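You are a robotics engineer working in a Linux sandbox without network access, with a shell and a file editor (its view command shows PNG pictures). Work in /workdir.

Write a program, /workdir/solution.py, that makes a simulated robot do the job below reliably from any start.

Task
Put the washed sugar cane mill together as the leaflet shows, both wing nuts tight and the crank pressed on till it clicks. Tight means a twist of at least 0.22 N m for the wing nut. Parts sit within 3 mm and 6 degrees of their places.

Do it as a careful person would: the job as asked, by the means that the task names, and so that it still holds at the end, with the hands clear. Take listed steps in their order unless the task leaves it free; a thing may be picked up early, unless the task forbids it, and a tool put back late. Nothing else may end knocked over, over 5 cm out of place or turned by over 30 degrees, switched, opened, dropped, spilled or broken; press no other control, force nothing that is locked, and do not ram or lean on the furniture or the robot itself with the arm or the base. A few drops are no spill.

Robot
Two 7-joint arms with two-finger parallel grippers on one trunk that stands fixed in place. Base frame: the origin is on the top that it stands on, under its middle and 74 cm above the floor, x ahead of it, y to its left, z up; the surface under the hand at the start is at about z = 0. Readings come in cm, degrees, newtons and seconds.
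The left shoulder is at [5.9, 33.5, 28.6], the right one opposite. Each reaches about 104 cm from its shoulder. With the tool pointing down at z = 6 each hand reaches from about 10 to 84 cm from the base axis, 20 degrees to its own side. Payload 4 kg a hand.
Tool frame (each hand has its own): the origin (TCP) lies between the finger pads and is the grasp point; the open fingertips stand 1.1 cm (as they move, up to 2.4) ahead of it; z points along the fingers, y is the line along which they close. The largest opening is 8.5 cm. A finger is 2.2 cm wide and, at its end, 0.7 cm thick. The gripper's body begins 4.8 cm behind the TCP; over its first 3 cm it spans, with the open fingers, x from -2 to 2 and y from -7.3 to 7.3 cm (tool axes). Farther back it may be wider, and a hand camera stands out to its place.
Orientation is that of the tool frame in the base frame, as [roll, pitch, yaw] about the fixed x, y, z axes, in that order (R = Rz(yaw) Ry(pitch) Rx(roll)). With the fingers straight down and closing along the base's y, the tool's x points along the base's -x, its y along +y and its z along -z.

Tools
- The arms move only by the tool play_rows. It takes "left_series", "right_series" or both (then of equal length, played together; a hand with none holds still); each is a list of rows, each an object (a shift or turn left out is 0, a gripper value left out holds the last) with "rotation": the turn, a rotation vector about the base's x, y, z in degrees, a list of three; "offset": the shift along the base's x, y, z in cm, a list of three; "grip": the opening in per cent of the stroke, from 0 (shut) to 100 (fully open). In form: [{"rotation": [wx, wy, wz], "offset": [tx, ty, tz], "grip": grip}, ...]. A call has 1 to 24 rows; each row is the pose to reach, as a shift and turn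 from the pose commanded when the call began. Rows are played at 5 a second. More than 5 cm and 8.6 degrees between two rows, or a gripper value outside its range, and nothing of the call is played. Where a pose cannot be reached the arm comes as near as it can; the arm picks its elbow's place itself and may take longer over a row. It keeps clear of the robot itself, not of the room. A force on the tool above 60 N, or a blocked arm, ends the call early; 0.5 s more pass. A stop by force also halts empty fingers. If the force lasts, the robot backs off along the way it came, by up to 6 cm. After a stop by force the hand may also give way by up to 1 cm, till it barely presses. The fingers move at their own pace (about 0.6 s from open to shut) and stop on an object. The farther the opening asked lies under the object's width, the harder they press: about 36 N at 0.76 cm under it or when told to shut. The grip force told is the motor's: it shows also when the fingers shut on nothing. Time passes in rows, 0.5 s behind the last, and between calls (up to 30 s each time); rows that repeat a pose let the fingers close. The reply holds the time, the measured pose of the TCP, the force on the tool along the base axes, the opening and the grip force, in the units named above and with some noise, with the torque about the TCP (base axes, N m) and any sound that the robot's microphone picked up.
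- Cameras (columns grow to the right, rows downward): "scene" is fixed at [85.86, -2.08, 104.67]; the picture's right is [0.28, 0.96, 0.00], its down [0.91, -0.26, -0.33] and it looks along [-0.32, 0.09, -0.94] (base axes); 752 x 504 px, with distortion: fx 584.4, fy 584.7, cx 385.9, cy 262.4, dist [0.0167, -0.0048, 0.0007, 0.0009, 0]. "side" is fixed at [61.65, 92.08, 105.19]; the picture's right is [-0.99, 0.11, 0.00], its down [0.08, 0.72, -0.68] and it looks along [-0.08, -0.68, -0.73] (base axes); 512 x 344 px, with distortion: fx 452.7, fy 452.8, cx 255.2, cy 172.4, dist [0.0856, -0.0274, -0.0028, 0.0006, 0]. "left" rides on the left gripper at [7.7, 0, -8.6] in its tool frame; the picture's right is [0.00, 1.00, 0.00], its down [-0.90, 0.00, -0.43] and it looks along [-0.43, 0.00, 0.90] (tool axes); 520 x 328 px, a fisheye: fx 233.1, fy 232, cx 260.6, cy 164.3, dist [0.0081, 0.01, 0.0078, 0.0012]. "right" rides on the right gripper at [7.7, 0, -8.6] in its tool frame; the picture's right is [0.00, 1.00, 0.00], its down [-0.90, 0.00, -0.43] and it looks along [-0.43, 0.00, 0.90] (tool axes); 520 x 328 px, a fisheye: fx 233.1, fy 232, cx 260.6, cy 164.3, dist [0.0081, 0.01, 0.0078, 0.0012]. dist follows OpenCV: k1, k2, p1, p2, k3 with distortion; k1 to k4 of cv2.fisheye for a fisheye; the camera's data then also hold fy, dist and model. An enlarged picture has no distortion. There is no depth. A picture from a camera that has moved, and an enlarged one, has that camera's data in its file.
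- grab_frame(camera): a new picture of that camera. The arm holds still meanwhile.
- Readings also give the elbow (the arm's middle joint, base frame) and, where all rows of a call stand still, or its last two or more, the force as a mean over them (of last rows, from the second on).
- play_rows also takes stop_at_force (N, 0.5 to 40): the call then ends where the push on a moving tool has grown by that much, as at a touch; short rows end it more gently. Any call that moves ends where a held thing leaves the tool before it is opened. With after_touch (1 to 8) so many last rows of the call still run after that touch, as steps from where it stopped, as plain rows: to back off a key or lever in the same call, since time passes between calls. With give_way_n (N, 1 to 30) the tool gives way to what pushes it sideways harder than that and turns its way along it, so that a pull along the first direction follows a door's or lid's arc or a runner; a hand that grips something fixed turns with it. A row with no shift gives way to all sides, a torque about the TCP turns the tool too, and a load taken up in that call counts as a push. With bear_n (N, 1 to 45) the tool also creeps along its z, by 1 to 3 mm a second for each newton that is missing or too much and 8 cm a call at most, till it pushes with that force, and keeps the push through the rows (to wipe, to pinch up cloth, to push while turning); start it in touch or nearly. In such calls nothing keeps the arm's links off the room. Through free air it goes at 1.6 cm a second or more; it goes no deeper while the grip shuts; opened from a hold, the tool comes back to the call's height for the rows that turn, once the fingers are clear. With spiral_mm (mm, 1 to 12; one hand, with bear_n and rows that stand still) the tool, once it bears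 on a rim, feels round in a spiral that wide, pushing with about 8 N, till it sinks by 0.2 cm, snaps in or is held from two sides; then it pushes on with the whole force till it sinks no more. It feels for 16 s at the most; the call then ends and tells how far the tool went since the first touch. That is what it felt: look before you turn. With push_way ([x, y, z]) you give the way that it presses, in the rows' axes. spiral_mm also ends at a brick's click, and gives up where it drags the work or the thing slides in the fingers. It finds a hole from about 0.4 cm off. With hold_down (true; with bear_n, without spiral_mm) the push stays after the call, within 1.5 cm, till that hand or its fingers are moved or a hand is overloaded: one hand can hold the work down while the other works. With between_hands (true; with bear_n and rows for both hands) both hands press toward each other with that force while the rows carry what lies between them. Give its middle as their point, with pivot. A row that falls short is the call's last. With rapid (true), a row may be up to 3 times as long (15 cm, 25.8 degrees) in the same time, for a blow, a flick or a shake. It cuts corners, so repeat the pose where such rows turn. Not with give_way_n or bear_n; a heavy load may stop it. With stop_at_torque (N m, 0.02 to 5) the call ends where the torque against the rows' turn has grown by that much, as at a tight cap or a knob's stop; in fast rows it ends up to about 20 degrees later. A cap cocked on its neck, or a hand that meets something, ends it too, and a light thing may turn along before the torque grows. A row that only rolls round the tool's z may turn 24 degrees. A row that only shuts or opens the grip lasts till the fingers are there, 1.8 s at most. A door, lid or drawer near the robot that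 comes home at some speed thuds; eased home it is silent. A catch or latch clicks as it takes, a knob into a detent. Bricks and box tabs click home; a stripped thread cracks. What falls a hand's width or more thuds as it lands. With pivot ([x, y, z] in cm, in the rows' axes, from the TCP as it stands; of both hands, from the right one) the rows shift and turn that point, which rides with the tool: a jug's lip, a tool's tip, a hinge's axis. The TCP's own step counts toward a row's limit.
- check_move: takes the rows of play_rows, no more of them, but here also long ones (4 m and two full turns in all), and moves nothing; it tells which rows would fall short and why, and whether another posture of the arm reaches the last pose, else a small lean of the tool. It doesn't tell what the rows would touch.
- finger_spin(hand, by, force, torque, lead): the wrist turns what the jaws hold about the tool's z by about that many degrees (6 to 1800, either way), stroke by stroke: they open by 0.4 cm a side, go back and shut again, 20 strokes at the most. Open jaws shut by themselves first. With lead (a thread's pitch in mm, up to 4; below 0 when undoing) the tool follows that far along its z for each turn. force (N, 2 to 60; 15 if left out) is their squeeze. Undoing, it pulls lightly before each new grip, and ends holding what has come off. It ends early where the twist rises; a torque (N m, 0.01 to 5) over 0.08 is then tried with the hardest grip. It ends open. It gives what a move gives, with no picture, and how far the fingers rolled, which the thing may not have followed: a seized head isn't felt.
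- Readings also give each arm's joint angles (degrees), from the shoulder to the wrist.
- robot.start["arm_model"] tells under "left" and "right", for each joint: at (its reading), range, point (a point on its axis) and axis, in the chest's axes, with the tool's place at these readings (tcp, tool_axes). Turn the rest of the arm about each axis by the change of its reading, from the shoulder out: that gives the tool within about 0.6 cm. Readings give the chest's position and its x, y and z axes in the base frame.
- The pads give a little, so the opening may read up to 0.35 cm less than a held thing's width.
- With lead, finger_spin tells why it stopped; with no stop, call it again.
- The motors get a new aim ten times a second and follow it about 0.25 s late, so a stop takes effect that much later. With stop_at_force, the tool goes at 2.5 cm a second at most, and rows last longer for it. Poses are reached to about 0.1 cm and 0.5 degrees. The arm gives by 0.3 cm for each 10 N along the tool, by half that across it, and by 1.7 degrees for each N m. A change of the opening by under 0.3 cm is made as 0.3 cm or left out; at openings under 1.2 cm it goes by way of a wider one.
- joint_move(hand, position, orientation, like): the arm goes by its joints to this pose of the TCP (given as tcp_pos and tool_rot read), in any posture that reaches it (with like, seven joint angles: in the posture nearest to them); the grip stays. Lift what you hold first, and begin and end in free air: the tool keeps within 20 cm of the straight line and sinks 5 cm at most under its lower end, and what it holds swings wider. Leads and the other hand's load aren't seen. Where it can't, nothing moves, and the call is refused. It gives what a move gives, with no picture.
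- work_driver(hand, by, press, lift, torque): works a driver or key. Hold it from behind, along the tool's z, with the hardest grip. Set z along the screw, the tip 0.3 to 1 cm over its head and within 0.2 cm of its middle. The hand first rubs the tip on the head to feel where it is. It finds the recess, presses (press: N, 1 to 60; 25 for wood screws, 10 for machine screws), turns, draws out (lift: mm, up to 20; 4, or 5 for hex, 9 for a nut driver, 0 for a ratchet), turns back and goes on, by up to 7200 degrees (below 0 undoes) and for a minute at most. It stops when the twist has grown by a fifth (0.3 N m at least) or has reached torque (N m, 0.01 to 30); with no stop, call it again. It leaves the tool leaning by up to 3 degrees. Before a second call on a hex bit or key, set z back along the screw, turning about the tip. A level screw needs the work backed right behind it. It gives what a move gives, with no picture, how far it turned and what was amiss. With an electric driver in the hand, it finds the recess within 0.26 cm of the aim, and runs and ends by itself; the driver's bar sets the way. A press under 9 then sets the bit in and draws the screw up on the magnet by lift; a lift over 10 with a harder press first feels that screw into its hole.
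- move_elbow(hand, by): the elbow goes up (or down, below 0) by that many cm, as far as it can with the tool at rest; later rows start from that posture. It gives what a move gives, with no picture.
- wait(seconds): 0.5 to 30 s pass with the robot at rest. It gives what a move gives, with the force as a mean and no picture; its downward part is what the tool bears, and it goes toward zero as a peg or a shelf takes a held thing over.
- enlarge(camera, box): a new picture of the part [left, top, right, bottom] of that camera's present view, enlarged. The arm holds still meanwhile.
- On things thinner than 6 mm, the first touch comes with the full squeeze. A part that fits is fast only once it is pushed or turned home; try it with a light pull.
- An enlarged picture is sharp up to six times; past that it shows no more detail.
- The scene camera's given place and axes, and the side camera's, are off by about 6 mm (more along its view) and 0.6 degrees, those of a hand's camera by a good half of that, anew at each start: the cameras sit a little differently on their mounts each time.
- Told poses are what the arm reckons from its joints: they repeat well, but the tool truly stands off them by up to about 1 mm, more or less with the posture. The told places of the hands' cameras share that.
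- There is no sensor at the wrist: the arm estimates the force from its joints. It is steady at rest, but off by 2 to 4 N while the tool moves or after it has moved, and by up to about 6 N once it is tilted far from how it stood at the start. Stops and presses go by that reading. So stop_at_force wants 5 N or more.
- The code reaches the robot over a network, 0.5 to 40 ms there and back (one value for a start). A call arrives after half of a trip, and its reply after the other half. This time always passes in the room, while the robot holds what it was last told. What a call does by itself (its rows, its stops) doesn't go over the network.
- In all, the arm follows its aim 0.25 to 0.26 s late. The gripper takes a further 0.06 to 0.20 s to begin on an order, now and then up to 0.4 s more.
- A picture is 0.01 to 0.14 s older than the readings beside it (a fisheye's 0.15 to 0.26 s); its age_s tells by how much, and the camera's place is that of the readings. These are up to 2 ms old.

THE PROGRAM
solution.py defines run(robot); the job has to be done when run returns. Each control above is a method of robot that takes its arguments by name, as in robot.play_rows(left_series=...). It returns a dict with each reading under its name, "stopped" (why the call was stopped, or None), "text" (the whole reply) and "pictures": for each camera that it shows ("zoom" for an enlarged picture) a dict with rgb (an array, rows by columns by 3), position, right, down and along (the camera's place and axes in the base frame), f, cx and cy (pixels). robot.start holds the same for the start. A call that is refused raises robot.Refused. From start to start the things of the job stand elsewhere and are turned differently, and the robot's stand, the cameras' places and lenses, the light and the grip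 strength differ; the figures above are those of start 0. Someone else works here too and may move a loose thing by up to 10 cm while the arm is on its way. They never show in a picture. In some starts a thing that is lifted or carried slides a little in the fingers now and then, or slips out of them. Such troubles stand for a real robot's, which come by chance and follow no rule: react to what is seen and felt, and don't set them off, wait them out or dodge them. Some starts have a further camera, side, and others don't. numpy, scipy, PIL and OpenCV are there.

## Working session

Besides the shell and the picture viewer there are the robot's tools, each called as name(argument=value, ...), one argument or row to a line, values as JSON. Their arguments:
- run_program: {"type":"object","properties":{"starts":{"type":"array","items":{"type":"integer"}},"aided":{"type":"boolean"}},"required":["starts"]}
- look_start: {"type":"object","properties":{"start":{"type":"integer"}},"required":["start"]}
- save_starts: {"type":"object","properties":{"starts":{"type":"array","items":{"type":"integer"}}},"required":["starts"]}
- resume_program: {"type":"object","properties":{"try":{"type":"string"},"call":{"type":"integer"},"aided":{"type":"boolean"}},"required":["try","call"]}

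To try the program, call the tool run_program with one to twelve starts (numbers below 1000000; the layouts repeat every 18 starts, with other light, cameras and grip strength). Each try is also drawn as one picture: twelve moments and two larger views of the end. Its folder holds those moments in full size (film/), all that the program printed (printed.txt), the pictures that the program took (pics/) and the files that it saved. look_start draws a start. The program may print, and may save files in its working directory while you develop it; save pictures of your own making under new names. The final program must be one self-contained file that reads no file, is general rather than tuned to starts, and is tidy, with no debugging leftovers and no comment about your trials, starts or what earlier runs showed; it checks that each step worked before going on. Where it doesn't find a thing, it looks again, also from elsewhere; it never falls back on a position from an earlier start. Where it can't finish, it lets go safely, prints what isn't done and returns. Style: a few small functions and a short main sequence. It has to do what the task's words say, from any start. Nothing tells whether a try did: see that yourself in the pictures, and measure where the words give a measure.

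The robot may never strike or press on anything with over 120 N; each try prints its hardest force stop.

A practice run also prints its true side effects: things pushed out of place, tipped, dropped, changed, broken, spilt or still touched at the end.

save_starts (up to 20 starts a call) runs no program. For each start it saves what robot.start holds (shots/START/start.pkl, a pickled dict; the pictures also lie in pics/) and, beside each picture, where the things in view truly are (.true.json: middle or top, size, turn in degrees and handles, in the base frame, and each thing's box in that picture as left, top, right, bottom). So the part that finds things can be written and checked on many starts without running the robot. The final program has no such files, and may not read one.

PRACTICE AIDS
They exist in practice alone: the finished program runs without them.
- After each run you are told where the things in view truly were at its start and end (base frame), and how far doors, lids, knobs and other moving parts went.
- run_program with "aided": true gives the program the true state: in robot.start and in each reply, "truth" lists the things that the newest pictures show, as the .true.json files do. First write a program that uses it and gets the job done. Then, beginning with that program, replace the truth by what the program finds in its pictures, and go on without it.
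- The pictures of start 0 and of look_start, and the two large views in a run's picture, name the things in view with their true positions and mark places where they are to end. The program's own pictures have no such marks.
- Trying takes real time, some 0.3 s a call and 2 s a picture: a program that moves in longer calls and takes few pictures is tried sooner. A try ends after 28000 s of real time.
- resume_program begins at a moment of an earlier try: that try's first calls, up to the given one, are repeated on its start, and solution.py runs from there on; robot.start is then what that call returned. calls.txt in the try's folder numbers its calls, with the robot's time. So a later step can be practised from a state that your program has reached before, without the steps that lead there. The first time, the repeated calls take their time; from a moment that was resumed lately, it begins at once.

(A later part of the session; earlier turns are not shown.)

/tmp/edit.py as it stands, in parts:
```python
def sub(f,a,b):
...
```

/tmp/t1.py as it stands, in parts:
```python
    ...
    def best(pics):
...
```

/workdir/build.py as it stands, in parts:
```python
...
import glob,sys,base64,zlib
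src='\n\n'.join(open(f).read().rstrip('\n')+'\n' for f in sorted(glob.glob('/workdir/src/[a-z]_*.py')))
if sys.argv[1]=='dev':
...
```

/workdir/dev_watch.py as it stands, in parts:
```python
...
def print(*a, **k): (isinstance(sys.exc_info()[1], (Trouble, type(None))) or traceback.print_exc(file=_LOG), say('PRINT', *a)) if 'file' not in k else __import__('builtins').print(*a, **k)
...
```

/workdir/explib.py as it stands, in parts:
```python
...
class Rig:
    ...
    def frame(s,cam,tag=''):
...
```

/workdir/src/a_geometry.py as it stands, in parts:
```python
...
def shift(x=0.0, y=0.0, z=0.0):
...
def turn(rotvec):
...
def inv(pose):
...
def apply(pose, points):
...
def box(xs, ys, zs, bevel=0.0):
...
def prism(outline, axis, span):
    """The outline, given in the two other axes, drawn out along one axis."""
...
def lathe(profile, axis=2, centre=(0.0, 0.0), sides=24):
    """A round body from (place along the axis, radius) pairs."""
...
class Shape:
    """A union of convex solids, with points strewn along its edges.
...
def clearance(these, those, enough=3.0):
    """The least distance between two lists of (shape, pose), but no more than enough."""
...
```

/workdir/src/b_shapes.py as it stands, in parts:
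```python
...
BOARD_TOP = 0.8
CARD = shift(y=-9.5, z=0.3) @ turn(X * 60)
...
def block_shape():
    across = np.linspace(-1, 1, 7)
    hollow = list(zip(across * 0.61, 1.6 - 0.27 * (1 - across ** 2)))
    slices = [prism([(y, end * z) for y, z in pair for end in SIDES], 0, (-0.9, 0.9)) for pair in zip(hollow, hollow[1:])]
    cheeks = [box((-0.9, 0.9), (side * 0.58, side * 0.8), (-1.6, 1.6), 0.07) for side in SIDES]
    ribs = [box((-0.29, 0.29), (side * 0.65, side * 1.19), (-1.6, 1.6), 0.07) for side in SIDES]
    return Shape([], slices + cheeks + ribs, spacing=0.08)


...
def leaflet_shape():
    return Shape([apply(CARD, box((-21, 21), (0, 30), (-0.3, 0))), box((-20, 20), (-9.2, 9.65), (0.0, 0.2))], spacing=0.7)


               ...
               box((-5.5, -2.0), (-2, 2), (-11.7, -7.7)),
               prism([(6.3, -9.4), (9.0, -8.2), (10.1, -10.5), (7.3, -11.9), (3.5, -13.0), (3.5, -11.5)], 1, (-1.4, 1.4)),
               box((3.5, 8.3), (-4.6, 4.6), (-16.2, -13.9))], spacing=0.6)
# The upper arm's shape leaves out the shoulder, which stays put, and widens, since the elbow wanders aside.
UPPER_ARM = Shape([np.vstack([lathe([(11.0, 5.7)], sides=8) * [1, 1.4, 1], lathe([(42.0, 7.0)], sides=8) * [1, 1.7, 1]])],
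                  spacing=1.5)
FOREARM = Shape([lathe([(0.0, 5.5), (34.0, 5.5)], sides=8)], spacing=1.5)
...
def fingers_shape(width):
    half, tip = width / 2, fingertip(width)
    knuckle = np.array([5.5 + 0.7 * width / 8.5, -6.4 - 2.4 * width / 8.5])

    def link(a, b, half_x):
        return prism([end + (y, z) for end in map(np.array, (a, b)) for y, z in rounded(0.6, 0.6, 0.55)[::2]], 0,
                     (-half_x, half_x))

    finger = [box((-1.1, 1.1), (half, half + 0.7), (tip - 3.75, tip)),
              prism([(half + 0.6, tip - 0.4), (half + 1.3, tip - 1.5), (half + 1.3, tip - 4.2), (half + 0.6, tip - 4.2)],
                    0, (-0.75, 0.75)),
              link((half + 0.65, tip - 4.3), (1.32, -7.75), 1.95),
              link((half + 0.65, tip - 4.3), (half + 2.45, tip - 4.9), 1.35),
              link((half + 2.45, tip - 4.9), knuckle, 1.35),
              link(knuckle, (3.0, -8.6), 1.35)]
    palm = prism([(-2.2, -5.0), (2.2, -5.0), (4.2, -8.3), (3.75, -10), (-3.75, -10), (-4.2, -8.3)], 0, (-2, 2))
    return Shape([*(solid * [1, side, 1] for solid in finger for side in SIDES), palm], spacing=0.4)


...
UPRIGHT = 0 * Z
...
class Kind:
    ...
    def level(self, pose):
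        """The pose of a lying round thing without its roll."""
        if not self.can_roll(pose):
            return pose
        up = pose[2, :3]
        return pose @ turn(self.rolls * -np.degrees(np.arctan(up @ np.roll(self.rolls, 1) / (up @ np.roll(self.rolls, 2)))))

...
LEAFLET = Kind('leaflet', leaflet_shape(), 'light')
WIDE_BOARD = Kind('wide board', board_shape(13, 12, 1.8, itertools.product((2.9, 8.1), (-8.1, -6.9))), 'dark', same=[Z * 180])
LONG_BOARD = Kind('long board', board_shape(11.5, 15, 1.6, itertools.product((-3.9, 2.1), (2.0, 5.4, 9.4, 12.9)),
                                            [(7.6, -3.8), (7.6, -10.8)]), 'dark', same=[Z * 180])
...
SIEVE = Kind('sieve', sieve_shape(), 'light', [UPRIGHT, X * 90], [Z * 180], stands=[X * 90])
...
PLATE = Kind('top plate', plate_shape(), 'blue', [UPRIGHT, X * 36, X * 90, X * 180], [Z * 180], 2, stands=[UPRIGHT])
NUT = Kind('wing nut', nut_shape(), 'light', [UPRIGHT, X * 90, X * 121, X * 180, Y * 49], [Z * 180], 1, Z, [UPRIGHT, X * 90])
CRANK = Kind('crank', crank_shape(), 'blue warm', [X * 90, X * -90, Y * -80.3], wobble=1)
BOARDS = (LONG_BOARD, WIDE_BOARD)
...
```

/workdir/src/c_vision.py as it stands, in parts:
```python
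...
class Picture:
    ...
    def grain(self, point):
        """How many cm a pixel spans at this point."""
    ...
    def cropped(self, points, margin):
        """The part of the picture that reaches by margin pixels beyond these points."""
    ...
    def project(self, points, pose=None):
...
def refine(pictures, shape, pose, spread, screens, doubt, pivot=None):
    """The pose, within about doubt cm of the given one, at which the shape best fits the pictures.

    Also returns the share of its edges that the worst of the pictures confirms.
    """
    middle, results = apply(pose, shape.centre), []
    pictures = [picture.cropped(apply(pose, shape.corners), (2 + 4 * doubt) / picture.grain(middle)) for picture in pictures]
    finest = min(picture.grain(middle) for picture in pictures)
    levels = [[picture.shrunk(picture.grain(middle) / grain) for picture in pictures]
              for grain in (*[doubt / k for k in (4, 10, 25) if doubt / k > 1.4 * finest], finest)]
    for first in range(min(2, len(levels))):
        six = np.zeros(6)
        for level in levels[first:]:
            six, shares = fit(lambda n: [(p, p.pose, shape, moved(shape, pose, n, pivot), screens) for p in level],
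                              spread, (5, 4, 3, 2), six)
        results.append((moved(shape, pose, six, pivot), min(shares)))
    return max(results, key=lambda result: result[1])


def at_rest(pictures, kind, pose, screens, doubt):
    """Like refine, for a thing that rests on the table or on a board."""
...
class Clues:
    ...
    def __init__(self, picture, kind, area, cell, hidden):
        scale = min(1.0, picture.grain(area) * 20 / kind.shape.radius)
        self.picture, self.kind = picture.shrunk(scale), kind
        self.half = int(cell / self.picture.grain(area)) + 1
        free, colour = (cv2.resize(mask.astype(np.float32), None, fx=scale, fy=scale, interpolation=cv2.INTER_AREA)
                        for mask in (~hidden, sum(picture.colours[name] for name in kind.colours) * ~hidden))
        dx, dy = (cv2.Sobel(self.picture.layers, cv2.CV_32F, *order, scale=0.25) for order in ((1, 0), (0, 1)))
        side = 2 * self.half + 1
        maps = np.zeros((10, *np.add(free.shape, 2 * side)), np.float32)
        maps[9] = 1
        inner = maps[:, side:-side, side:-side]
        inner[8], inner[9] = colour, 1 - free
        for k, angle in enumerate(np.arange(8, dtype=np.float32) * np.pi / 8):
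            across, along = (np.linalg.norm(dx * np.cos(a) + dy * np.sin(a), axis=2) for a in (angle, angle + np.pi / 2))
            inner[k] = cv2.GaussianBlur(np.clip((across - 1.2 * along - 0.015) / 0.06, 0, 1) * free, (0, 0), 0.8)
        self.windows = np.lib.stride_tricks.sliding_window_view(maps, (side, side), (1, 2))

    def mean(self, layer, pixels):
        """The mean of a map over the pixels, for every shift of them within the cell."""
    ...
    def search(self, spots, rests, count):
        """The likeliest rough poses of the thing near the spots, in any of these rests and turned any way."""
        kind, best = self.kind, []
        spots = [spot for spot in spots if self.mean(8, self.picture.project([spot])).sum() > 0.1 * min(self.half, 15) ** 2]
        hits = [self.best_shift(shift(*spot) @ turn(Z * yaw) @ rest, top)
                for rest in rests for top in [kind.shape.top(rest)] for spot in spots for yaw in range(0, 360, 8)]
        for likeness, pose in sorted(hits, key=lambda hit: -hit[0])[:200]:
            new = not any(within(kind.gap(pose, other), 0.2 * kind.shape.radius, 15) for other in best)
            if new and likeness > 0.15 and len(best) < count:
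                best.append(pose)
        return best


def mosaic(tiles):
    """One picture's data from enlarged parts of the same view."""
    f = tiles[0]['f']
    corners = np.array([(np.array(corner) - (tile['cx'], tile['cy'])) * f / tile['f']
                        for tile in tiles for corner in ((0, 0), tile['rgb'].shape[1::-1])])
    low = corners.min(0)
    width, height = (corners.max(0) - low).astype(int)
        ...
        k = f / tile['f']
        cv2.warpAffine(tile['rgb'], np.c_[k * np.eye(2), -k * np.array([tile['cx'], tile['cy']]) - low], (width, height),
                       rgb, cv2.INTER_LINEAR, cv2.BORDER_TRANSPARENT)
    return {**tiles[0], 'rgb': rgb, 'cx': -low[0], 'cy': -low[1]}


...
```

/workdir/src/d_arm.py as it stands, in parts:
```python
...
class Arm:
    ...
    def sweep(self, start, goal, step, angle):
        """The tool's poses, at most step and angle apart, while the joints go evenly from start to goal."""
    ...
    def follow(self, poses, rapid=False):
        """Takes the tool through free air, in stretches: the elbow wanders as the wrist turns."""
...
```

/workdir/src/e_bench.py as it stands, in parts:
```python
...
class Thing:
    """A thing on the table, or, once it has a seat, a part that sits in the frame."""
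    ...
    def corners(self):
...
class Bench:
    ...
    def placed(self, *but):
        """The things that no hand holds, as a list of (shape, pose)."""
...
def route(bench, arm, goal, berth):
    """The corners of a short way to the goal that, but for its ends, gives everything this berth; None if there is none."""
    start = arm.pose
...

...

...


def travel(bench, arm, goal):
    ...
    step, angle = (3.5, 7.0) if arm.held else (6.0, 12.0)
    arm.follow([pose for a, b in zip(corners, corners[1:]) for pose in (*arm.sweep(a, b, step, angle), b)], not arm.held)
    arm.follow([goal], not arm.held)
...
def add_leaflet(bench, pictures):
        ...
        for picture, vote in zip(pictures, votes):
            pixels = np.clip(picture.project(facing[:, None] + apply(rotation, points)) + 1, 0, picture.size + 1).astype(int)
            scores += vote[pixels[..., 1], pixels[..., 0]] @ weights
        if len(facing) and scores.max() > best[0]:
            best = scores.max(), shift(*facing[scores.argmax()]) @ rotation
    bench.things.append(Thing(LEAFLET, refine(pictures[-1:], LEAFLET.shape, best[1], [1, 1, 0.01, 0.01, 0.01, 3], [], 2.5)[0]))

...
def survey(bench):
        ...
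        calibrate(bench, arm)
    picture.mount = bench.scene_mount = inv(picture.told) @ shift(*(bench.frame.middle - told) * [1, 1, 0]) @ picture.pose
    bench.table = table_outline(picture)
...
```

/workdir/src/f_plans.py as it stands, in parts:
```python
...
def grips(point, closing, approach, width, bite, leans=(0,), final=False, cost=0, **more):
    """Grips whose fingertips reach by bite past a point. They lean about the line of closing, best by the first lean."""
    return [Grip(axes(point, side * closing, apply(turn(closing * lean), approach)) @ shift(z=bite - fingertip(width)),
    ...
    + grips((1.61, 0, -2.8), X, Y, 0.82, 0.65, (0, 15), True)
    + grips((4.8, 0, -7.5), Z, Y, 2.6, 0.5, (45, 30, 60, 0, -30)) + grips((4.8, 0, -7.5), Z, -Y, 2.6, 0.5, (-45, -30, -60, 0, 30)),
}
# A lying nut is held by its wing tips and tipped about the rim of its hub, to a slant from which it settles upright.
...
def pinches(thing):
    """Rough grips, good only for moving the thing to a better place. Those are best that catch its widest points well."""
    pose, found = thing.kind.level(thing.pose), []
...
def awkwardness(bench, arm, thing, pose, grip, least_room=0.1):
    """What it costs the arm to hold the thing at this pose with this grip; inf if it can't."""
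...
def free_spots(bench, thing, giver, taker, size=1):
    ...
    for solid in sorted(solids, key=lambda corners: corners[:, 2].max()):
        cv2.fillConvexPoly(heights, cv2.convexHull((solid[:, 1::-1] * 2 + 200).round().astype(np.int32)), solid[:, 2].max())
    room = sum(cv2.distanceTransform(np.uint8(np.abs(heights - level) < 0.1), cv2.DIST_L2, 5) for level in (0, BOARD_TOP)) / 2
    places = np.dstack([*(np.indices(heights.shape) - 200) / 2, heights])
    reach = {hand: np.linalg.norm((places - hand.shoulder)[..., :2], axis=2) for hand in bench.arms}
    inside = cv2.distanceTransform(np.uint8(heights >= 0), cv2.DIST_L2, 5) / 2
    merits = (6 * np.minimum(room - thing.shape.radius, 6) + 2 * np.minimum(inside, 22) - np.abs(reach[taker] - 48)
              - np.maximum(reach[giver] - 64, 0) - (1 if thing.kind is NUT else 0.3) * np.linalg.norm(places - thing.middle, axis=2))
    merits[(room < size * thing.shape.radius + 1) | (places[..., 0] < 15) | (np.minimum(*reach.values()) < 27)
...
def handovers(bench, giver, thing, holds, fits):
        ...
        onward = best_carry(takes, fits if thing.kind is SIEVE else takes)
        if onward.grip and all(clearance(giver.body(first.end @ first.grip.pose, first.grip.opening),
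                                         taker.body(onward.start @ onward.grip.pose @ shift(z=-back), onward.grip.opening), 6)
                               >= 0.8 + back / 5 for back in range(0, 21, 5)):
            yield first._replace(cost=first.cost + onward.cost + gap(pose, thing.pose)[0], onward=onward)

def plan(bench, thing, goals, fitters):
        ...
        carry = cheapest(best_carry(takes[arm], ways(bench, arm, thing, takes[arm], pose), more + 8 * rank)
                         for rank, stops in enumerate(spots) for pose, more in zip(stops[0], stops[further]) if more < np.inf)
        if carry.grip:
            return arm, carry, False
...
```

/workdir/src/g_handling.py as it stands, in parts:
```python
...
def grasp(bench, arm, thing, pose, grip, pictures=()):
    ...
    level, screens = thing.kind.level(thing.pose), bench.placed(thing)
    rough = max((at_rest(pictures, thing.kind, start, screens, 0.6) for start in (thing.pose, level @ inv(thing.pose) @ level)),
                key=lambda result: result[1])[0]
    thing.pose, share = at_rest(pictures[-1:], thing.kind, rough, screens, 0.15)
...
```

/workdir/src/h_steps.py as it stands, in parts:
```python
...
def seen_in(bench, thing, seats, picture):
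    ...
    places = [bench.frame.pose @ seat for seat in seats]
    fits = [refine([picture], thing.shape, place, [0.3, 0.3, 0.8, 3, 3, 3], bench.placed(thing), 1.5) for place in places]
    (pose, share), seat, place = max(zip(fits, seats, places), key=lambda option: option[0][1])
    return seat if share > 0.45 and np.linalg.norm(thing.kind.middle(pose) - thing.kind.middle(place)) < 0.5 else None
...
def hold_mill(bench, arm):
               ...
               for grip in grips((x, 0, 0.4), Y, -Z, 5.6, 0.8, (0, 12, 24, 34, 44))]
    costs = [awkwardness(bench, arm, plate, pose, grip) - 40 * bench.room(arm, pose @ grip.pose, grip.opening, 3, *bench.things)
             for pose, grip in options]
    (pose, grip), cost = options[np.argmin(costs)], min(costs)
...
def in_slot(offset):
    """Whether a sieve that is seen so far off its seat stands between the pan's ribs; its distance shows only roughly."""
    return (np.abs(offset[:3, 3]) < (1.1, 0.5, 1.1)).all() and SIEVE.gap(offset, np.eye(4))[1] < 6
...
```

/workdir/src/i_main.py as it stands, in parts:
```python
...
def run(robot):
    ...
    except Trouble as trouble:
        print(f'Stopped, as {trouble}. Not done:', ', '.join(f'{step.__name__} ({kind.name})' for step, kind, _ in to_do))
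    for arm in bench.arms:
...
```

```bash
cd /workdir; rm -rf old/src_057; cp -r src old/src_057; cat > /tmp/e4.py <<'EOF'
import sys; sys.path.insert(0,'/tmp')
from edit import *
B,C,E,F,G,H,I=['/workdir/src/'+n for n in ('b_shapes.py','c_vision.py','e_bench.py','f_plans.py','g_handling.py','h_steps.py','i_main.py')]
sub(B,"(-0.9, 0.9)) for pair in zip(hollow, hollow[1:])]","(-0.9, 0.9))\n              for pair in zip(hollow, hollow[1:])]")
sub(B,"""    return Shape([apply(CARD, box((-21, 21), (0, 30), (-0.3, 0))), box((-20, 20), (-9.2, 9.65), (0.0, 0.2))], spacing=0.7)""",
"""    card, foot = apply(CARD, box((-21, 21), (0, 30), (-0.3, 0))), box((-20, 20), (-9.2, 9.65), (0.0, 0.2))
    return Shape([card, foot], spacing=0.7)""")
sub(B,"(3.5, -13.0), (3.5, -11.5)], 1, (-1.4, 1.4)),","(3.5, -13.0), (3.5, -11.5)],\n                     1, (-1.4, 1.4)),")
sub(B,"""UPPER_ARM = Shape([np.vstack([lathe([(11.0, 5.7)], sides=8) * [1, 1.4, 1], lathe([(42.0, 7.0)], sides=8) * [1, 1.7, 1]])],
                  spacing=1.5)""","""UPPER_ARM = Shape([np.vstack([lathe([(11.0, 5.7)], sides=8) * [1, 1.4, 1],
                              lathe([(42.0, 7.0)], sides=8) * [1, 1.7, 1]])], spacing=1.5)""")
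sub(B,"""              prism([(half + 0.6, tip - 0.4), (half + 1.3, tip - 1.5), (half + 1.3, tip - 4.2), (half + 0.6, tip - 4.2)],
                    0, (-0.75, 0.75)),""","""              prism(np.add((half, tip), [(0.6, -0.4), (1.3, -1.5), (1.3, -4.2), (0.6, -4.2)]), 0, (-0.75, 0.75)),""")
sub(B,"""        up = pose[2, :3]
        return pose @ turn(self.rolls * -np.degrees(np.arctan(up @ np.roll(self.rolls, 1) / (up @ np.roll(self.rolls, 2)))))""",
"""        across, up = (pose[2, :3] @ np.roll(self.rolls, k) for k in (1, 2))
        return pose @ turn(self.rolls * -np.degrees(np.arctan(across / up)))""")
sub(B,"""(-8.1, -6.9))), 'dark', same=[Z * 180])""","""(-8.1, -6.9))), 'dark',
                  same=[Z * 180])""")
sub(B,"""[Z * 180], 1, Z, [UPRIGHT, X * 90])""","""[Z * 180], 1,
           rolls=Z, stands=[UPRIGHT, X * 90])""")
sub(C,"""    middle, results = apply(pose, shape.centre), []
    pictures = [picture.cropped(apply(pose, shape.corners), (2 + 4 * doubt) / picture.grain(middle)) for picture in pictures]""",
"""    middle, corners, results = apply(pose, shape.centre), apply(pose, shape.corners), []
    pictures = [picture.cropped(corners, (2 + 4 * doubt) / picture.grain(middle)) for picture in pictures]""")
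sub(C,"axis=2) for a in (angle, angle + np.pi / 2))","axis=2)\n                             for a in (angle, angle + np.pi / 2))")
sub(C,"""        kind, best = self.kind, []
        spots = [spot for spot in spots if self.mean(8, self.picture.project([spot])).sum() > 0.1 * min(self.half, 15) ** 2]""",
"""        kind, best, least = self.kind, [], 0.1 * min(self.half, 15) ** 2
        spots = [spot for spot in spots if self.mean(8, self.picture.project([spot])).sum() > least]""")
sub(C,"""        cv2.warpAffine(tile['rgb'], np.c_[k * np.eye(2), -k * np.array([tile['cx'], tile['cy']]) - low], (width, height),
                       rgb, cv2.INTER_LINEAR, cv2.BORDER_TRANSPARENT)""","""        warp = np.c_[k * np.eye(2), -k * np.array([tile['cx'], tile['cy']]) - low]
        cv2.warpAffine(tile['rgb'], warp, (width, height), rgb, cv2.INTER_LINEAR, cv2.BORDER_TRANSPARENT)""")
sub(E,'''"""The corners of a short way to the goal that, but for its ends, gives everything this berth; None if there is none."""''',
'''"""The corners of a short way to the goal that, but for its ends, gives everything this berth; or None."""''')
sub(E,"""    arm.follow([pose for a, b in zip(corners, corners[1:]) for pose in (*arm.sweep(a, b, step, angle), b)], not arm.held)""",
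"""    way = [pose for a, b in zip(corners, corners[1:]) for pose in (*arm.sweep(a, b, step, angle), b)]
    arm.follow(way, not arm.held)""")
sub(E,"""            pixels = np.clip(picture.project(facing[:, None] + apply(rotation, points)) + 1, 0, picture.size + 1).astype(int)
""","""            pixels = picture.project(facing[:, None] + apply(rotation, points))
            pixels = np.clip(pixels + 1, 0, picture.size + 1).astype(int)
""")
sub(E,"""    bench.things.append(Thing(LEAFLET, refine(pictures[-1:], LEAFLET.shape, best[1], [1, 1, 0.01, 0.01, 0.01, 3], [], 2.5)[0]))""",
"""    pose, _ = refine(pictures[-1:], LEAFLET.shape, best[1], [1, 1, 0.01, 0.01, 0.01, 3], [], 2.5)
    bench.things.append(Thing(LEAFLET, pose))""")
sub(E,"""    picture.mount = bench.scene_mount = inv(picture.told) @ shift(*(bench.frame.middle - told) * [1, 1, 0]) @ picture.pose""",
"""    true_pose = shift(*(bench.frame.middle - told)[:2]) @ picture.pose
    picture.mount = bench.scene_mount = inv(picture.told) @ true_pose""")
sub(F,'''"""Grips whose fingertips reach by bite past a point. They lean about the line of closing, best by the first lean."""''',
'''"""Grips whose fingertips reach by bite past a point. They lean about the line of closing, the best first."""''')
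sub(F,"(45, 30, 60, 0, -30)) + grips(","(45, 30, 60, 0, -30))\n    + grips(")
sub(F,'''"""Rough grips, good only for moving the thing to a better place. Those are best that catch its widest points well."""''',
'''"""Rough grips, good only for moving the thing to a better place. The best catch its widest points well."""''')
sub(F,"""        cv2.fillConvexPoly(heights, cv2.convexHull((solid[:, 1::-1] * 2 + 200).round().astype(np.int32)), solid[:, 2].max())
    room = sum(cv2.distanceTransform(np.uint8(np.abs(heights - level) < 0.1), cv2.DIST_L2, 5) for level in (0, BOARD_TOP)) / 2
""","""        outline = cv2.convexHull((solid[:, 1::-1] * 2 + 200).round().astype(np.int32))
        cv2.fillConvexPoly(heights, outline, solid[:, 2].max())
    on_table, on_board, inside = (cv2.distanceTransform(np.uint8(mask), cv2.DIST_L2, 5) / 2 for mask in
                                  (np.abs(heights) < 0.1, np.abs(heights - BOARD_TOP) < 0.1, heights >= 0))
    room = on_table + on_board
""")
sub(F,"""    inside = cv2.distanceTransform(np.uint8(heights >= 0), cv2.DIST_L2, 5) / 2
""","""    far = np.linalg.norm(places - thing.middle, axis=2)
""")
sub(F,"""0.3) * np.linalg.norm(places - thing.middle, axis=2))""","0.3) * far)")
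sub(F,"""        if onward.grip and all(clearance(giver.body(first.end @ first.grip.pose, first.grip.opening),
                                         taker.body(onward.start @ onward.grip.pose @ shift(z=-back), onward.grip.opening), 6)
                               >= 0.8 + back / 5 for back in range(0, 21, 5)):
            yield""","""        if not onward.grip:
            continue
        body, tool = giver.body(first.end @ first.grip.pose, first.grip.opening), onward.start @ onward.grip.pose
        if all(clearance(body, taker.body(tool @ shift(z=-back), onward.grip.opening), 6) >= 0.8 + back / 5
               for back in range(0, 21, 5)):
            yield""")
sub(F,"""for rank, stops in enumerate(spots) for pose, more in zip(stops[0], stops[further]) if more < np.inf)""",
"""for rank, stops in enumerate(spots)
                         for pose, more in zip(stops[0], stops[further]) if more < np.inf)""")
sub(G,"""    rough = max((at_rest(pictures, thing.kind, start, screens, 0.6) for start in (thing.pose, level @ inv(thing.pose) @ level)),
                key=lambda result: result[1])[0]""","""    starts = thing.pose, level @ inv(thing.pose) @ level
    rough, _ = max((at_rest(pictures, thing.kind, start, screens, 0.6) for start in starts), key=lambda pair: pair[1])""")
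sub(H,"bench.placed(thing), 1.5) for place in places]","bench.placed(thing), 1.5)\n            for place in places]")
sub(H,"""    costs = [awkwardness(bench, arm, plate, pose, grip) - 40 * bench.room(arm, pose @ grip.pose, grip.opening, 3, *bench.things)
             for pose, grip in options]""","""    costs = [awkwardness(bench, arm, plate, pose, grip)
             - 40 * bench.room(arm, pose @ grip.pose, grip.opening, 3, *bench.things) for pose, grip in options]""")
sub(H,'''"""Whether a sieve that is seen so far off its seat stands between the pan's ribs; its distance shows only roughly."""''',
'''"""Whether a sieve seen so far off its seat stands between the pan's ribs; its distance shows only roughly."""''')
sub(I,"""        print(f'Stopped, as {trouble}. Not done:', ', '.join(f'{step.__name__} ({kind.name})' for step, kind, _ in to_do))""",
"""        left = ', '.join(f'{step.__name__} ({kind.name})' for step, kind, _ in to_do)
        print(f'Stopped, as {trouble}. Not done: {left}')""")
EOF
python3 /tmp/e4.py; grep -n '.\{121,\}' src/*.py | cut -c1-170; python3 build.py dev m_all.py; python3 - <<'EOF'
exec(open('/workdir/offline.py').read())
print(len(SIEVE.slants), len(fingers_shape(3.0).solids))
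EOF
```

```text
2165 lines
39 13
```

run_program(
  starts=[136,137,138,139,140,141,142,143,144,145,146,147],
  aided=true,
)

```text
start 136: the program ran to its end; ended at 1411 s after 826 calls; force stops 0; side effects: none; picture: runs/058_start136/film.png
truly, at the start (base frame, cm): blue mill frame middle [47.8, -4.0, 7.6], turned 126.0 degrees; juice pan middle [80.3, -25.0, 1.9], turned -141.0 degrees; sieve plate middle [67.2, -13.4, 2.9], turned 135.0 degrees; grooved lower roller middle [24.9, 14.1, 2.8], turned -134.0 degrees; fluted drive roller middle [18.8, 9.6, 2.8], turned -133.0 degrees; brass bearing block middle [65.9, -21.4, 2.4], turned 80.0 degrees; brass bearing block middle [61.4, -5.1, 0.9], turned -49.0 degrees; blue top plate middle [53.2, -24.4, 1.6], turned 17.0 degrees; wing nut middle [29.0, 24.5, 1.6], turned 179.0 degrees; wing nut middle [21.4, 35.8, 0.8], turned -38.0 degrees; mill crank middle [35.1, 20.4, 2.1], turned -133.0 degrees; cane mill leaflet middle [26.2, -26.6, 13.3], turned 133.0 degrees; long dark parts board middle [26.6, 17.3, 0.8], turned 137.0 degrees; wide dark parts board middle [65.8, -22.6, 0.9], turned 135.0 degrees
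truly, at the end (base frame, cm): blue mill frame middle [47.8, -4.0, 7.6], turned 125.0 degrees; juice pan middle [48.0, -3.9, 2.5], turned 125.0 degrees; sieve plate middle [50.8, -1.9, 3.9], turned 125.0 degrees; grooved lower roller middle [44.7, -6.2, 6.4], turned 35.0 degrees; fluted drive roller middle [44.0, -5.1, 10.6], turned 35.0 degrees; brass bearing block middle [47.7, -10.4, 8.5], turned 125.0 degrees; brass bearing block middle [41.7, -1.9, 8.5], turned 126.0 degrees; blue top plate middle [44.8, -6.1, 12.6], turned -55.0 degrees; wing nut middle [46.2, -11.5, 14.9], turned 166.0 degrees; wing nut middle [43.3, -0.8, 14.9], turned -170.0 degrees; mill crank middle [38.2, 3.6, 6.8], turned 35.0 degrees

start 137: the program ran to its end; ended at 1412 s after 826 calls; force stops 0; side effects: none; picture: runs/058_start137/film.png
truly, at the start (base frame, cm): blue mill frame middle [44.8, -1.8, 7.6], turned 125.0 degrees; juice pan middle [74.5, -29.3, 1.9], turned -115.0 degrees; sieve plate middle [67.2, -13.4, 2.9], turned 135.0 degrees; grooved lower roller middle [26.2, 17.8, 2.8], turned -142.0 degrees; fluted drive roller middle [19.5, 14.2, 2.8], turned -141.0 degrees; brass bearing block middle [64.7, -20.8, 2.4], turned 135.0 degrees; brass bearing block middle [56.7, -9.6, 1.6], turned 169.0 degrees; blue top plate middle [56.6, -24.0, 2.0], turned 135.0 degrees; wing nut middle [25.2, 27.6, 1.6], turned 106.0 degrees; wing nut middle [22.3, 38.2, 0.8], turned -24.0 degrees; mill crank middle [37.2, 22.6, 2.1], turned -141.0 degrees; cane mill leaflet middle [26.5, -25.7, 13.3], turned 131.0 degrees; wide dark parts board middle [65.8, -22.6, 0.9], turned 135.0 degrees; long dark parts board middle [28.3, 20.8, 0.8], turned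 129.0 degrees
truly, at the end (base frame, cm): blue mill frame middle [44.8, -1.9, 7.6], turned 125.0 degrees; juice pan middle [45.0, -1.6, 2.5], turned 124.0 degrees; sieve plate middle [47.9, 0.4, 3.9], turned -55.0 degrees; grooved lower roller middle [41.8, -4.1, 6.4], turned 35.0 degrees; fluted drive roller middle [41.1, -2.9, 10.6], turned 35.0 degrees; brass bearing block middle [44.7, -8.3, 8.5], turned 125.0 degrees; brass bearing block middle [38.8, 0.3, 8.5], turned 125.0 degrees; blue top plate middle [41.8, -4.0, 12.6], turned -55.0 degrees; wing nut middle [43.2, -9.3, 14.9], turned 175.0 degrees; wing nut middle [40.4, 1.4, 14.9], turned -175.0 degrees; mill crank middle [35.5, 5.9, 6.8], turned 34.0 degrees

start 138: the program ran to its end; ended at 1212 s after 751 calls; force stops 0; side effects: none; picture: runs/058_start138/film.png
truly, at the start (base frame, cm): blue mill frame middle [49.6, -1.3, 7.6], turned 153.0 degrees; juice pan middle [80.3, -29.3, 1.7], turned -129.0 degrees; sieve plate middle [66.5, -11.7, 2.9], turned 139.0 degrees; grooved lower roller middle [22.6, 16.3, 2.8], turned -136.0 degrees; fluted drive roller middle [16.3, 12.0, 2.8], turned -135.0 degrees; brass bearing block middle [73.4, -16.6, 2.4], turned 47.0 degrees; brass bearing block middle [59.2, -14.7, 2.4], turned 139.0 degrees; blue top plate middle [59.7, -29.9, 1.6], turned 176.0 degrees; wing nut middle [28.7, 28.3, 1.6], turned 76.0 degrees; wing nut middle [23.7, 32.2, 1.6], turned -52.0 degrees; mill crank middle [33.1, 22.2, 2.1], turned -135.0 degrees; cane mill leaflet middle [27.9, -27.5, 13.3], turned 129.0 degrees; wide dark parts board middle [65.7, -21.0, 0.9], turned 139.0 degrees; long dark parts board middle [24.4, 19.5, 0.8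], turned 135.0 degrees
truly, at the end (base frame, cm): blue mill frame middle [49.6, -1.3, 7.6], turned 154.0 degrees; juice pan middle [49.8, -1.1, 2.5], turned 153.0 degrees; sieve plate middle [51.3, 2.0, 3.9], turned 154.0 degrees; grooved lower roller middle [47.9, -4.6, 6.4], turned 63.0 degrees; fluted drive roller middle [46.8, -4.0, 10.6], turned 64.0 degrees; brass bearing block middle [52.6, -6.9, 8.5], turned 154.0 degrees; brass bearing block middle [43.3, -2.3, 8.5], turned 154.0 degrees; blue top plate middle [47.9, -4.6, 12.6], turned 154.0 degrees; wing nut middle [44.1, -0.6, 14.9], turned -99.0 degrees; wing nut middle [51.7, -8.7, 14.9], turned 80.0 degrees; mill crank middle [37.6, 0.8, 6.8], turned 63.0 degrees
truly, parts that move: brown carton left bottom flap turns from 90 (shut) to 0 (open) degrees: 0 at the start, 0 to 0 on the way, 0 at the end; brown carton front bottom flap turns from 90 (shut) to 0 (open) degrees: 0 at the start, 0 to 0 on the way, 0 at the end; brown carton left wall turns from 90 (shut) to 0 (open) degrees: 2 at the start, 2 to 2 on the way, 2 at the end

start 139: the program ran to its end; ended at 1718 s after 778 calls; force stops 0; side effects: none; picture: runs/058_start139/film.png
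truly, at the start (base frame, cm): blue mill frame middle [46.5, -3.4, 7.6], turned 110.0 degrees; juice pan middle [79.0, -22.4, 1.9], turned -22.0 degrees; sieve plate middle [66.6, -11.4, 2.9], turned 136.0 degrees; grooved lower roller middle [26.0, 17.1, 2.8], turned -144.0 degrees; fluted drive roller middle [19.2, 13.7, 2.8], turned -143.0 degrees; brass bearing block middle [69.2, -17.8, 2.4], turned 162.0 degrees; brass bearing block middle [63.0, -15.4, 2.4], turned 42.0 degrees; blue top plate middle [54.3, -23.4, 1.6], turned 72.0 degrees; wing nut middle [23.9, 27.4, 1.6], turned -138.0 degrees; wing nut middle [21.3, 36.2, 0.8], turned 116.0 degrees; mill crank middle [37.2, 21.5, 2.1], turned -143.0 degrees; wide dark parts board middle [65.4, -20.6, 0.9], turned 136.0 degrees; cane mill leaflet middle [23.4, -24.4, 13.3], turned 138.0 degrees; long dark parts board middle [28.2, 20.0, 0.8], turned 127.0 degrees
truly, at the end (base frame, cm): blue mill frame middle [46.5, -3.4, 7.6], turned 110.0 degrees; juice pan middle [46.7, -3.4, 2.5], turned 110.0 degrees; sieve plate middle [49.9, -2.1, 3.9], turned -71.0 degrees; grooved lower roller middle [42.9, -4.6, 6.4], turned 20.0 degrees; fluted drive roller middle [42.5, -3.4, 10.6], turned 20.0 degrees; brass bearing block middle [41.2, 0.3, 8.5], turned 110.0 degrees; brass bearing block middle [44.7, -9.6, 8.5], turned 110.0 degrees; blue top plate middle [43.0, -4.7, 12.6], turned 110.0 degrees; wing nut middle [43.0, 0.9, 14.9], turned 105.0 degrees; wing nut middle [42.9, -10.2, 14.9], turned -86.0 degrees; mill crank middle [39.3, 6.5, 6.8], turned 19.0 degrees
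truly, parts that move: brown carton left wall turns from 90 (shut) to 0 (open) degrees: 2 at the start, 2 to 2 on the way, 2 at the end; brown carton left top flap turns from 90 (shut) to 0 (open) degrees: 0 at the start, 0 to 0 on the way, 0 at the end

start 140: the program ran to its end; ended at 1581 s after 733 calls; force stops 0; side effects: none; picture: runs/058_start140/film.png
truly, at the start (base frame, cm): blue mill frame middle [45.5, 0.8, 7.6], turned 112.0 degrees; juice pan middle [41.6, -40.6, 1.8], turned -47.0 degrees; sieve plate middle [53.5, -22.0, 2.9], turned 86.0 degrees; grooved lower roller middle [45.2, 29.9, 2.8], turned -180.0 degrees; fluted drive roller middle [37.6, 30.9, 2.8], turned -179.0 degrees; brass bearing block middle [55.3, -34.0, 2.4], turned -171.0 degrees; brass bearing block middle [50.9, -17.1, 2.4], turned -155.0 degrees; blue top plate middle [35.0, -25.8, 1.6], turned -4.0 degrees; wing nut middle [52.2, 38.8, 1.9], turned 93.0 degrees; wing nut middle [53.8, 43.5, 0.8], turned 27.0 degrees; mill crank middle [56.9, 27.4, 2.1], turned -177.0 degrees; long dark parts board middle [48.6, 31.1, 0.8], turned 93.0 degrees; wide dark parts board middle [45.6, -27.0, 0.9], turned 86.0 degrees; cane mill leaflet middle [16.5, 5.6, 13.3], turned 88.0 degrees
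truly, at the end (base frame, cm): blue mill frame middle [45.5, 0.7, 7.6], turned 112.0 degrees; juice pan middle [45.7, 0.8, 2.5], turned 112.0 degrees; sieve plate middle [48.9, 2.2, 3.9], turned 112.0 degrees; grooved lower roller middle [42.0, -0.6, 6.4], turned -158.0 degrees; fluted drive roller middle [41.6, 0.5, 10.6], turned 22.0 degrees; brass bearing block middle [44.0, -5.5, 8.5], turned -68.0 degrees; brass bearing block middle [40.1, 4.1, 8.5], turned -68.0 degrees; blue top plate middle [42.1, -0.7, 12.6], turned 112.0 degrees; wing nut middle [42.2, -6.2, 14.9], turned -91.0 degrees; wing nut middle [41.8, 4.9, 14.9], turned -77.0 degrees; mill crank middle [38.0, 10.3, 6.8], turned 22.0 degrees

start 141: the program ran to its end; ended at 1638 s after 948 calls; force stops 0; side effects: none; picture: runs/058_start141/film.png
truly, at the start (base frame, cm): blue mill frame middle [49.2, -3.5, 7.6], turned 152.0 degrees; juice pan middle [73.5, -35.5, 1.8], turned 167.0 degrees; sieve plate middle [67.2, -13.4, 2.9], turned 135.0 degrees; grooved lower roller middle [25.3, 16.5, 2.8], turned -139.0 degrees; fluted drive roller middle [18.8, 12.5, 2.8], turned -138.0 degrees; brass bearing block middle [67.0, -18.2, 2.4], turned 29.0 degrees; brass bearing block middle [62.7, -12.8, 2.4], turned -156.0 degrees; blue top plate middle [56.6, -24.0, 2.0], turned 135.0 degrees; wing nut middle [27.0, 30.8, 1.6], turned 46.0 degrees; wing nut middle [20.2, 39.8, 0.8], turned 58.0 degrees; mill crank middle [36.0, 21.8, 2.1], turned -138.0 degrees; cane mill leaflet middle [30.2, -28.8, 13.3], turned 130.0 degrees; long dark parts board middle [27.2, 19.5, 0.8], turned 132.0 degrees
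truly, at the end (base frame, cm): blue mill frame middle [49.2, -3.5, 7.6], turned 152.0 degrees; juice pan middle [49.3, -3.2, 2.5], turned 152.0 degrees; sieve plate middle [50.9, -0.1, 3.9], turned 152.0 degrees; grooved lower roller middle [47.6, -6.9, 6.4], turned -118.0 degrees; fluted drive roller middle [46.3, -6.2, 10.6], turned 62.0 degrees; brass bearing block middle [52.1, -9.3, 8.5], turned 152.0 degrees; brass bearing block middle [42.9, -4.4, 8.5], turned -28.0 degrees; blue top plate middle [47.5, -6.9, 12.6], turned 152.0 degrees; wing nut middle [51.2, -10.9, 14.9], turned -84.0 degrees; wing nut middle [43.7, -2.7, 14.9], turned 179.0 degrees; mill crank middle [37.3, -1.0, 6.8], turned 62.0 degrees

start 142: the program did not end by itself; ended at 109 s after 74 calls; force stops 0; side effects: none; picture: runs/058_start142/film.png
truly, at the start (base frame, cm): blue mill frame middle [51.9, 2.8, 7.6], turned 109.0 degrees; juice pan middle [58.8, -33.5, 1.9], turned -130.0 degrees; sieve plate middle [59.8, -17.5, 2.9], turned 95.0 degrees; grooved lower roller middle [47.2, 37.4, 2.8], turned 171.0 degrees; fluted drive roller middle [39.9, 39.6, 2.8], turned 172.0 degrees; brass bearing block middle [56.8, -20.3, 2.4], turned 26.0 degrees; brass bearing block middle [51.3, -13.1, 2.4], turned -11.0 degrees; blue top plate middle [44.9, -18.7, 2.0], turned 95.0 degrees; wing nut middle [54.3, 44.3, 1.5], turned -157.0 degrees; wing nut middle [54.1, 49.0, 1.6], turned 125.0 degrees; mill crank middle [58.3, 33.0, 2.1], turned 174.0 degrees; cane mill leaflet middle [19.9, 2.1, 13.3], turned 80.0 degrees; long dark parts board middle [50.8, 38.1, 0.8], turned 84.0 degrees; wide dark parts board middle [52.8, -23.5, 0.9], turned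 95.0 degrees
truly, at the end (base frame, cm): blue mill frame middle [51.9, 2.8, 7.6], turned 109.0 degrees; juice pan middle [58.8, -33.5, 1.9], turned -130.0 degrees; sieve plate middle [59.8, -17.5, 2.9], turned 95.0 degrees; grooved lower roller middle [47.2, 37.4, 2.8], turned 171.0 degrees; fluted drive roller middle [39.9, 39.6, 2.8], turned 172.0 degrees; brass bearing block middle [56.8, -20.3, 2.4], turned 26.0 degrees; brass bearing block middle [51.3, -13.1, 2.4], turned -11.0 degrees; blue top plate middle [44.9, -18.7, 2.0], turned 95.0 degrees; wing nut middle [54.3, 44.3, 1.5], turned -157.0 degrees; wing nut middle [54.1, 49.0, 1.6], turned 125.0 degrees; mill crank middle [58.3, 33.0, 2.1], turned 174.0 degrees; wide dark parts board middle [52.8, -23.5, 0.9], turned 95.0 degrees; cane mill leaflet middle [19.9, 2.1, 13.3], turned 80.0 degrees

start 143: the program ran to its end; ended at 1357 s after 807 calls; force stops 0; side effects: none; picture: runs/058_start143/film.png
truly, at the start (base frame, cm): blue mill frame middle [49.1, -1.3, 7.6], turned 126.0 degrees; juice pan middle [77.4, -31.1, 1.8], turned 146.0 degrees; sieve plate middle [67.2, -13.4, 2.9], turned 135.0 degrees; grooved lower roller middle [26.0, 15.6, 2.8], turned -127.0 degrees; fluted drive roller middle [20.4, 10.4, 2.8], turned -126.0 degrees; brass bearing block middle [68.7, -27.4, 2.4], turned -155.0 degrees; brass bearing block middle [52.0, -13.2, 0.9], turned 175.0 degrees; blue top plate middle [55.2, -25.7, 1.6], turned -103.0 degrees; wing nut middle [24.9, 25.4, 1.6], turned 86.0 degrees; wing nut middle [30.5, 31.5, 1.6], turned 7.0 degrees; mill crank middle [35.4, 23.1, 2.1], turned -126.0 degrees; cane mill leaflet middle [27.8, -27.8, 13.3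], turned 143.0 degrees; long dark parts board middle [27.3, 19.0, 0.8], turned 144.0 degrees; wide dark parts board middle [65.8, -22.6, 0.9], turned 135.0 degrees
truly, at the end (base frame, cm): blue mill frame middle [49.1, -1.3, 7.6], turned 126.0 degrees; juice pan middle [49.2, -1.1, 2.5], turned 126.0 degrees; sieve plate middle [52.1, 0.9, 3.9], turned -55.0 degrees; grooved lower roller middle [46.0, -3.3, 6.4], turned -144.0 degrees; fluted drive roller middle [45.3, -2.4, 10.6], turned 36.0 degrees; brass bearing block middle [49.1, -7.7, 8.5], turned -54.0 degrees; brass bearing block middle [43.0, 0.8, 8.5], turned -54.0 degrees; blue top plate middle [46.0, -3.4, 12.6], turned -54.0 degrees; wing nut middle [47.6, -8.8, 14.9], turned 173.0 degrees; wing nut middle [44.5, 1.9, 14.9], turned -9.0 degrees; mill crank middle [39.5, 6.2, 6.8], turned 35.0 degrees

start 144: the program ran to its end; ended at 1809 s after 817 calls; force stops 0; side effects: none; picture: runs/058_start144/film.png
truly, at the start (base frame, cm): blue mill frame middle [46.1, -0.7, 7.6], turned 117.0 degrees; juice pan middle [74.0, -26.2, 1.9], turned -133.0 degrees; sieve plate middle [67.2, -13.4, 2.9], turned 135.0 degrees; grooved lower roller middle [24.7, 13.7, 2.8], turned -132.0 degrees; fluted drive roller middle [18.7, 9.0, 2.8], turned -131.0 degrees; brass bearing block middle [74.7, -16.9, 2.4], turned 35.0 degrees; brass bearing block middle [56.5, -15.2, 2.4], turned 155.0 degrees; blue top plate middle [54.3, -25.0, 1.6], turned 46.0 degrees; wing nut middle [25.3, 28.7, 1.6], turned 44.0 degrees; wing nut middle [30.7, 30.6, 1.6], turned 38.0 degrees; mill crank middle [34.7, 20.3, 2.1], turned -131.0 degrees; long dark parts board middle [26.2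, 17.0, 0.8], turned 139.0 degrees; cane mill leaflet middle [22.2, -19.2, 13.3], turned 131.0 degrees; wide dark parts board middle [65.8, -22.6, 0.9], turned 135.0 degrees
truly, at the end (base frame, cm): blue mill frame middle [46.1, -0.7, 7.6], turned 117.0 degrees; juice pan middle [46.3, -0.6, 2.5], turned 117.0 degrees; sieve plate middle [49.3, 1.0, 3.9], turned -63.0 degrees; grooved lower roller middle [42.7, -2.4, 6.4], turned -153.0 degrees; fluted drive roller middle [42.2, -1.2, 10.6], turned 27.0 degrees; brass bearing block middle [40.4, 2.2, 8.5], turned 117.0 degrees; brass bearing block middle [45.1, -7.1, 8.5], turned 117.0 degrees; blue top plate middle [42.8, -2.4, 12.6], turned 117.0 degrees; wing nut middle [43.3, -7.9, 14.9], turned -179.0 degrees; wing nut middle [42.1, 3.1, 14.9], turned 179.0 degrees; mill crank middle [37.8, 8.2, 6.8], turned 26.0 degrees

start 145: the program ran to its end; ended at 1130 s after 714 calls; force stops 0; side effects: none; picture: runs/058_start145/film.png
truly, at the start (base frame, cm): blue mill frame middle [50.2, -3.3, 7.6], turned 69.0 degrees; juice pan middle [53.4, -44.1, 1.9], turned 177.0 degrees; sieve plate middle [58.4, -28.8, 2.9], turned 92.0 degrees; grooved lower roller middle [49.2, 26.3, 2.8], turned 171.0 degrees; fluted drive roller middle [41.8, 28.4, 2.8], turned 172.0 degrees; brass bearing block middle [61.2, -37.2, 2.4], turned 15.0 degrees; brass bearing block middle [54.4, -16.6, 1.6], turned 83.0 degrees; blue top plate middle [43.4, -29.2, 2.0], turned 92.0 degrees; wing nut middle [57.4, 34.2, 1.9], turned 85.0 degrees; wing nut middle [63.8, 38.9, 0.7], turned -145.0 degrees; mill crank middle [60.4, 22.2, 2.1], turned 175.0 degrees; cane mill leaflet middle [20.6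, 4.1, 13.3], turned 87.0 degrees; long dark parts board middle [52.8, 27.0, 0.8], turned 85.0 degrees
truly, at the end (base frame, cm): blue mill frame middle [50.1, -3.3, 7.6], turned 69.0 degrees; juice pan middle [50.3, -3.4, 2.5], turned 69.0 degrees; sieve plate middle [53.5, -4.6, 3.9], turned 69.0 degrees; grooved lower roller middle [46.6, -2.0, 6.4], turned 159.0 degrees; fluted drive roller middle [47.1, -0.8, 10.6], turned -21.0 degrees; brass bearing block middle [48.4, 2.9, 8.5], turned 69.0 degrees; brass bearing block middle [44.7, -6.9, 8.5], turned 69.0 degrees; blue top plate middle [46.5, -1.9, 12.6], turned 69.0 degrees; wing nut middle [50.2, 2.2, 14.9], turned -83.0 degrees; wing nut middle [42.9, -6.2, 14.9], turned 95.0 degrees; mill crank middle [51.0, 8.8, 6.8], turned -21.0 degrees

start 146: the program ran to its end; ended at 2079 s after 952 calls; force stops 0; side effects: none; picture: runs/058_start146/film.png
truly, at the start (base frame, cm): blue mill frame middle [46.6, -2.5, 7.6], turned 128.0 degrees; juice pan middle [73.1, -34.9, 1.8], turned -59.0 degrees; sieve plate middle [67.2, -13.4, 2.9], turned 135.0 degrees; grooved lower roller middle [24.7, 17.3, 2.8], turned -135.0 degrees; fluted drive roller middle [18.5, 12.9, 2.8], turned -134.0 degrees; brass bearing block middle [71.3, -21.6, 2.4], turned 9.0 degrees; brass bearing block middle [56.8, -9.1, 1.6], turned -159.0 degrees; blue top plate middle [59.2, -28.5, 2.0], turned 91.0 degrees; wing nut middle [25.7, 29.9, 1.6], turned -60.0 degrees; wing nut middle [23.7, 37.7, 0.8], turned 111.0 degrees; mill crank middle [35.1, 23.3, 2.1], turned -134.0 degrees; cane mill leaflet middle [23.2, -23.1, 13.3], turned 129.0 degrees; wide dark parts board middle [65.8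, -22.6, 0.9], turned 135.0 degrees; long dark parts board middle [26.4, 20.5, 0.8], turned 136.0 degrees
truly, at the end (base frame, cm): blue mill frame middle [46.6, -2.6, 7.6], turned 129.0 degrees; juice pan middle [46.9, -2.5, 2.5], turned 129.0 degrees; sieve plate middle [49.6, -0.3, 3.9], turned 128.0 degrees; grooved lower roller middle [43.7, -4.9, 6.4], turned 38.0 degrees; fluted drive roller middle [42.9, -3.9, 10.6], turned 39.0 degrees; brass bearing block middle [47.0, -9.0, 8.5], turned -52.0 degrees; brass bearing block middle [40.5, -0.9, 8.5], turned 128.0 degrees; blue top plate middle [43.7, -5.0, 12.6], turned -51.0 degrees; wing nut middle [42.0, 0.3, 14.9], turned -81.0 degrees; wing nut middle [45.5, -10.2, 14.9], turned -86.0 degrees; mill crank middle [36.7, 4.4, 6.8], turned 38.0 degrees

start 147: the program ran to its end; ended at 1678 s after 806 calls; force stops 0; side effects: none; picture: runs/058_start147/film.png
truly, at the start (base frame, cm): blue mill frame middle [46.4, -4.6, 7.6], turned 164.0 degrees; juice pan middle [78.6, -33.8, 1.6], turned -177.0 degrees; sieve plate middle [67.8, -12.4, 2.9], turned 135.0 degrees; grooved lower roller middle [23.2, 15.4, 2.8], turned -124.0 degrees; fluted drive roller middle [18.2, 9.6, 2.8], turned -122.0 degrees; brass bearing block middle [71.7, -17.7, 2.4], turned 87.0 degrees; brass bearing block middle [64.5, -14.1, 2.4], turned 83.0 degrees; blue top plate middle [54.7, -26.0, 1.6], turned -148.0 degrees; wing nut middle [23.4, 27.1, 1.6], turned -125.0 degrees; wing nut middle [23.3, 32.2, 1.9], turned 149.0 degrees; mill crank middle [31.9, 23.7, 2.1], turned -121.0 degrees; cane mill leaflet middle [29.9, -30.0, 13.3], turned 131.0 degrees; long dark parts board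 middle [24.2, 18.9, 0.8], turned 149.0 degrees; wide dark parts board middle [66.4, -21.6, 0.9], turned 135.0 degrees
truly, at the end (base frame, cm): blue mill frame middle [46.4, -4.6, 7.6], turned 164.0 degrees; juice pan middle [46.5, -4.4, 2.5], turned 165.0 degrees; sieve plate middle [47.4, -1.0, 3.9], turned 164.0 degrees; grooved lower roller middle [45.4, -8.2, 6.4], turned -105.0 degrees; fluted drive roller middle [44.1, -7.9, 10.6], turned 74.0 degrees; brass bearing block middle [40.4, -6.9, 8.5], turned 165.0 degrees; brass bearing block middle [50.4, -9.6, 8.5], turned 165.0 degrees; blue top plate middle [45.5, -8.3, 12.6], turned 165.0 degrees; wing nut middle [49.9, -11.5, 14.9], turned -97.0 degrees; wing nut middle [40.9, -5.0, 14.9], turned 87.0 degrees; mill crank middle [34.0, -5.3, 6.8], turned -105.0 degrees
```

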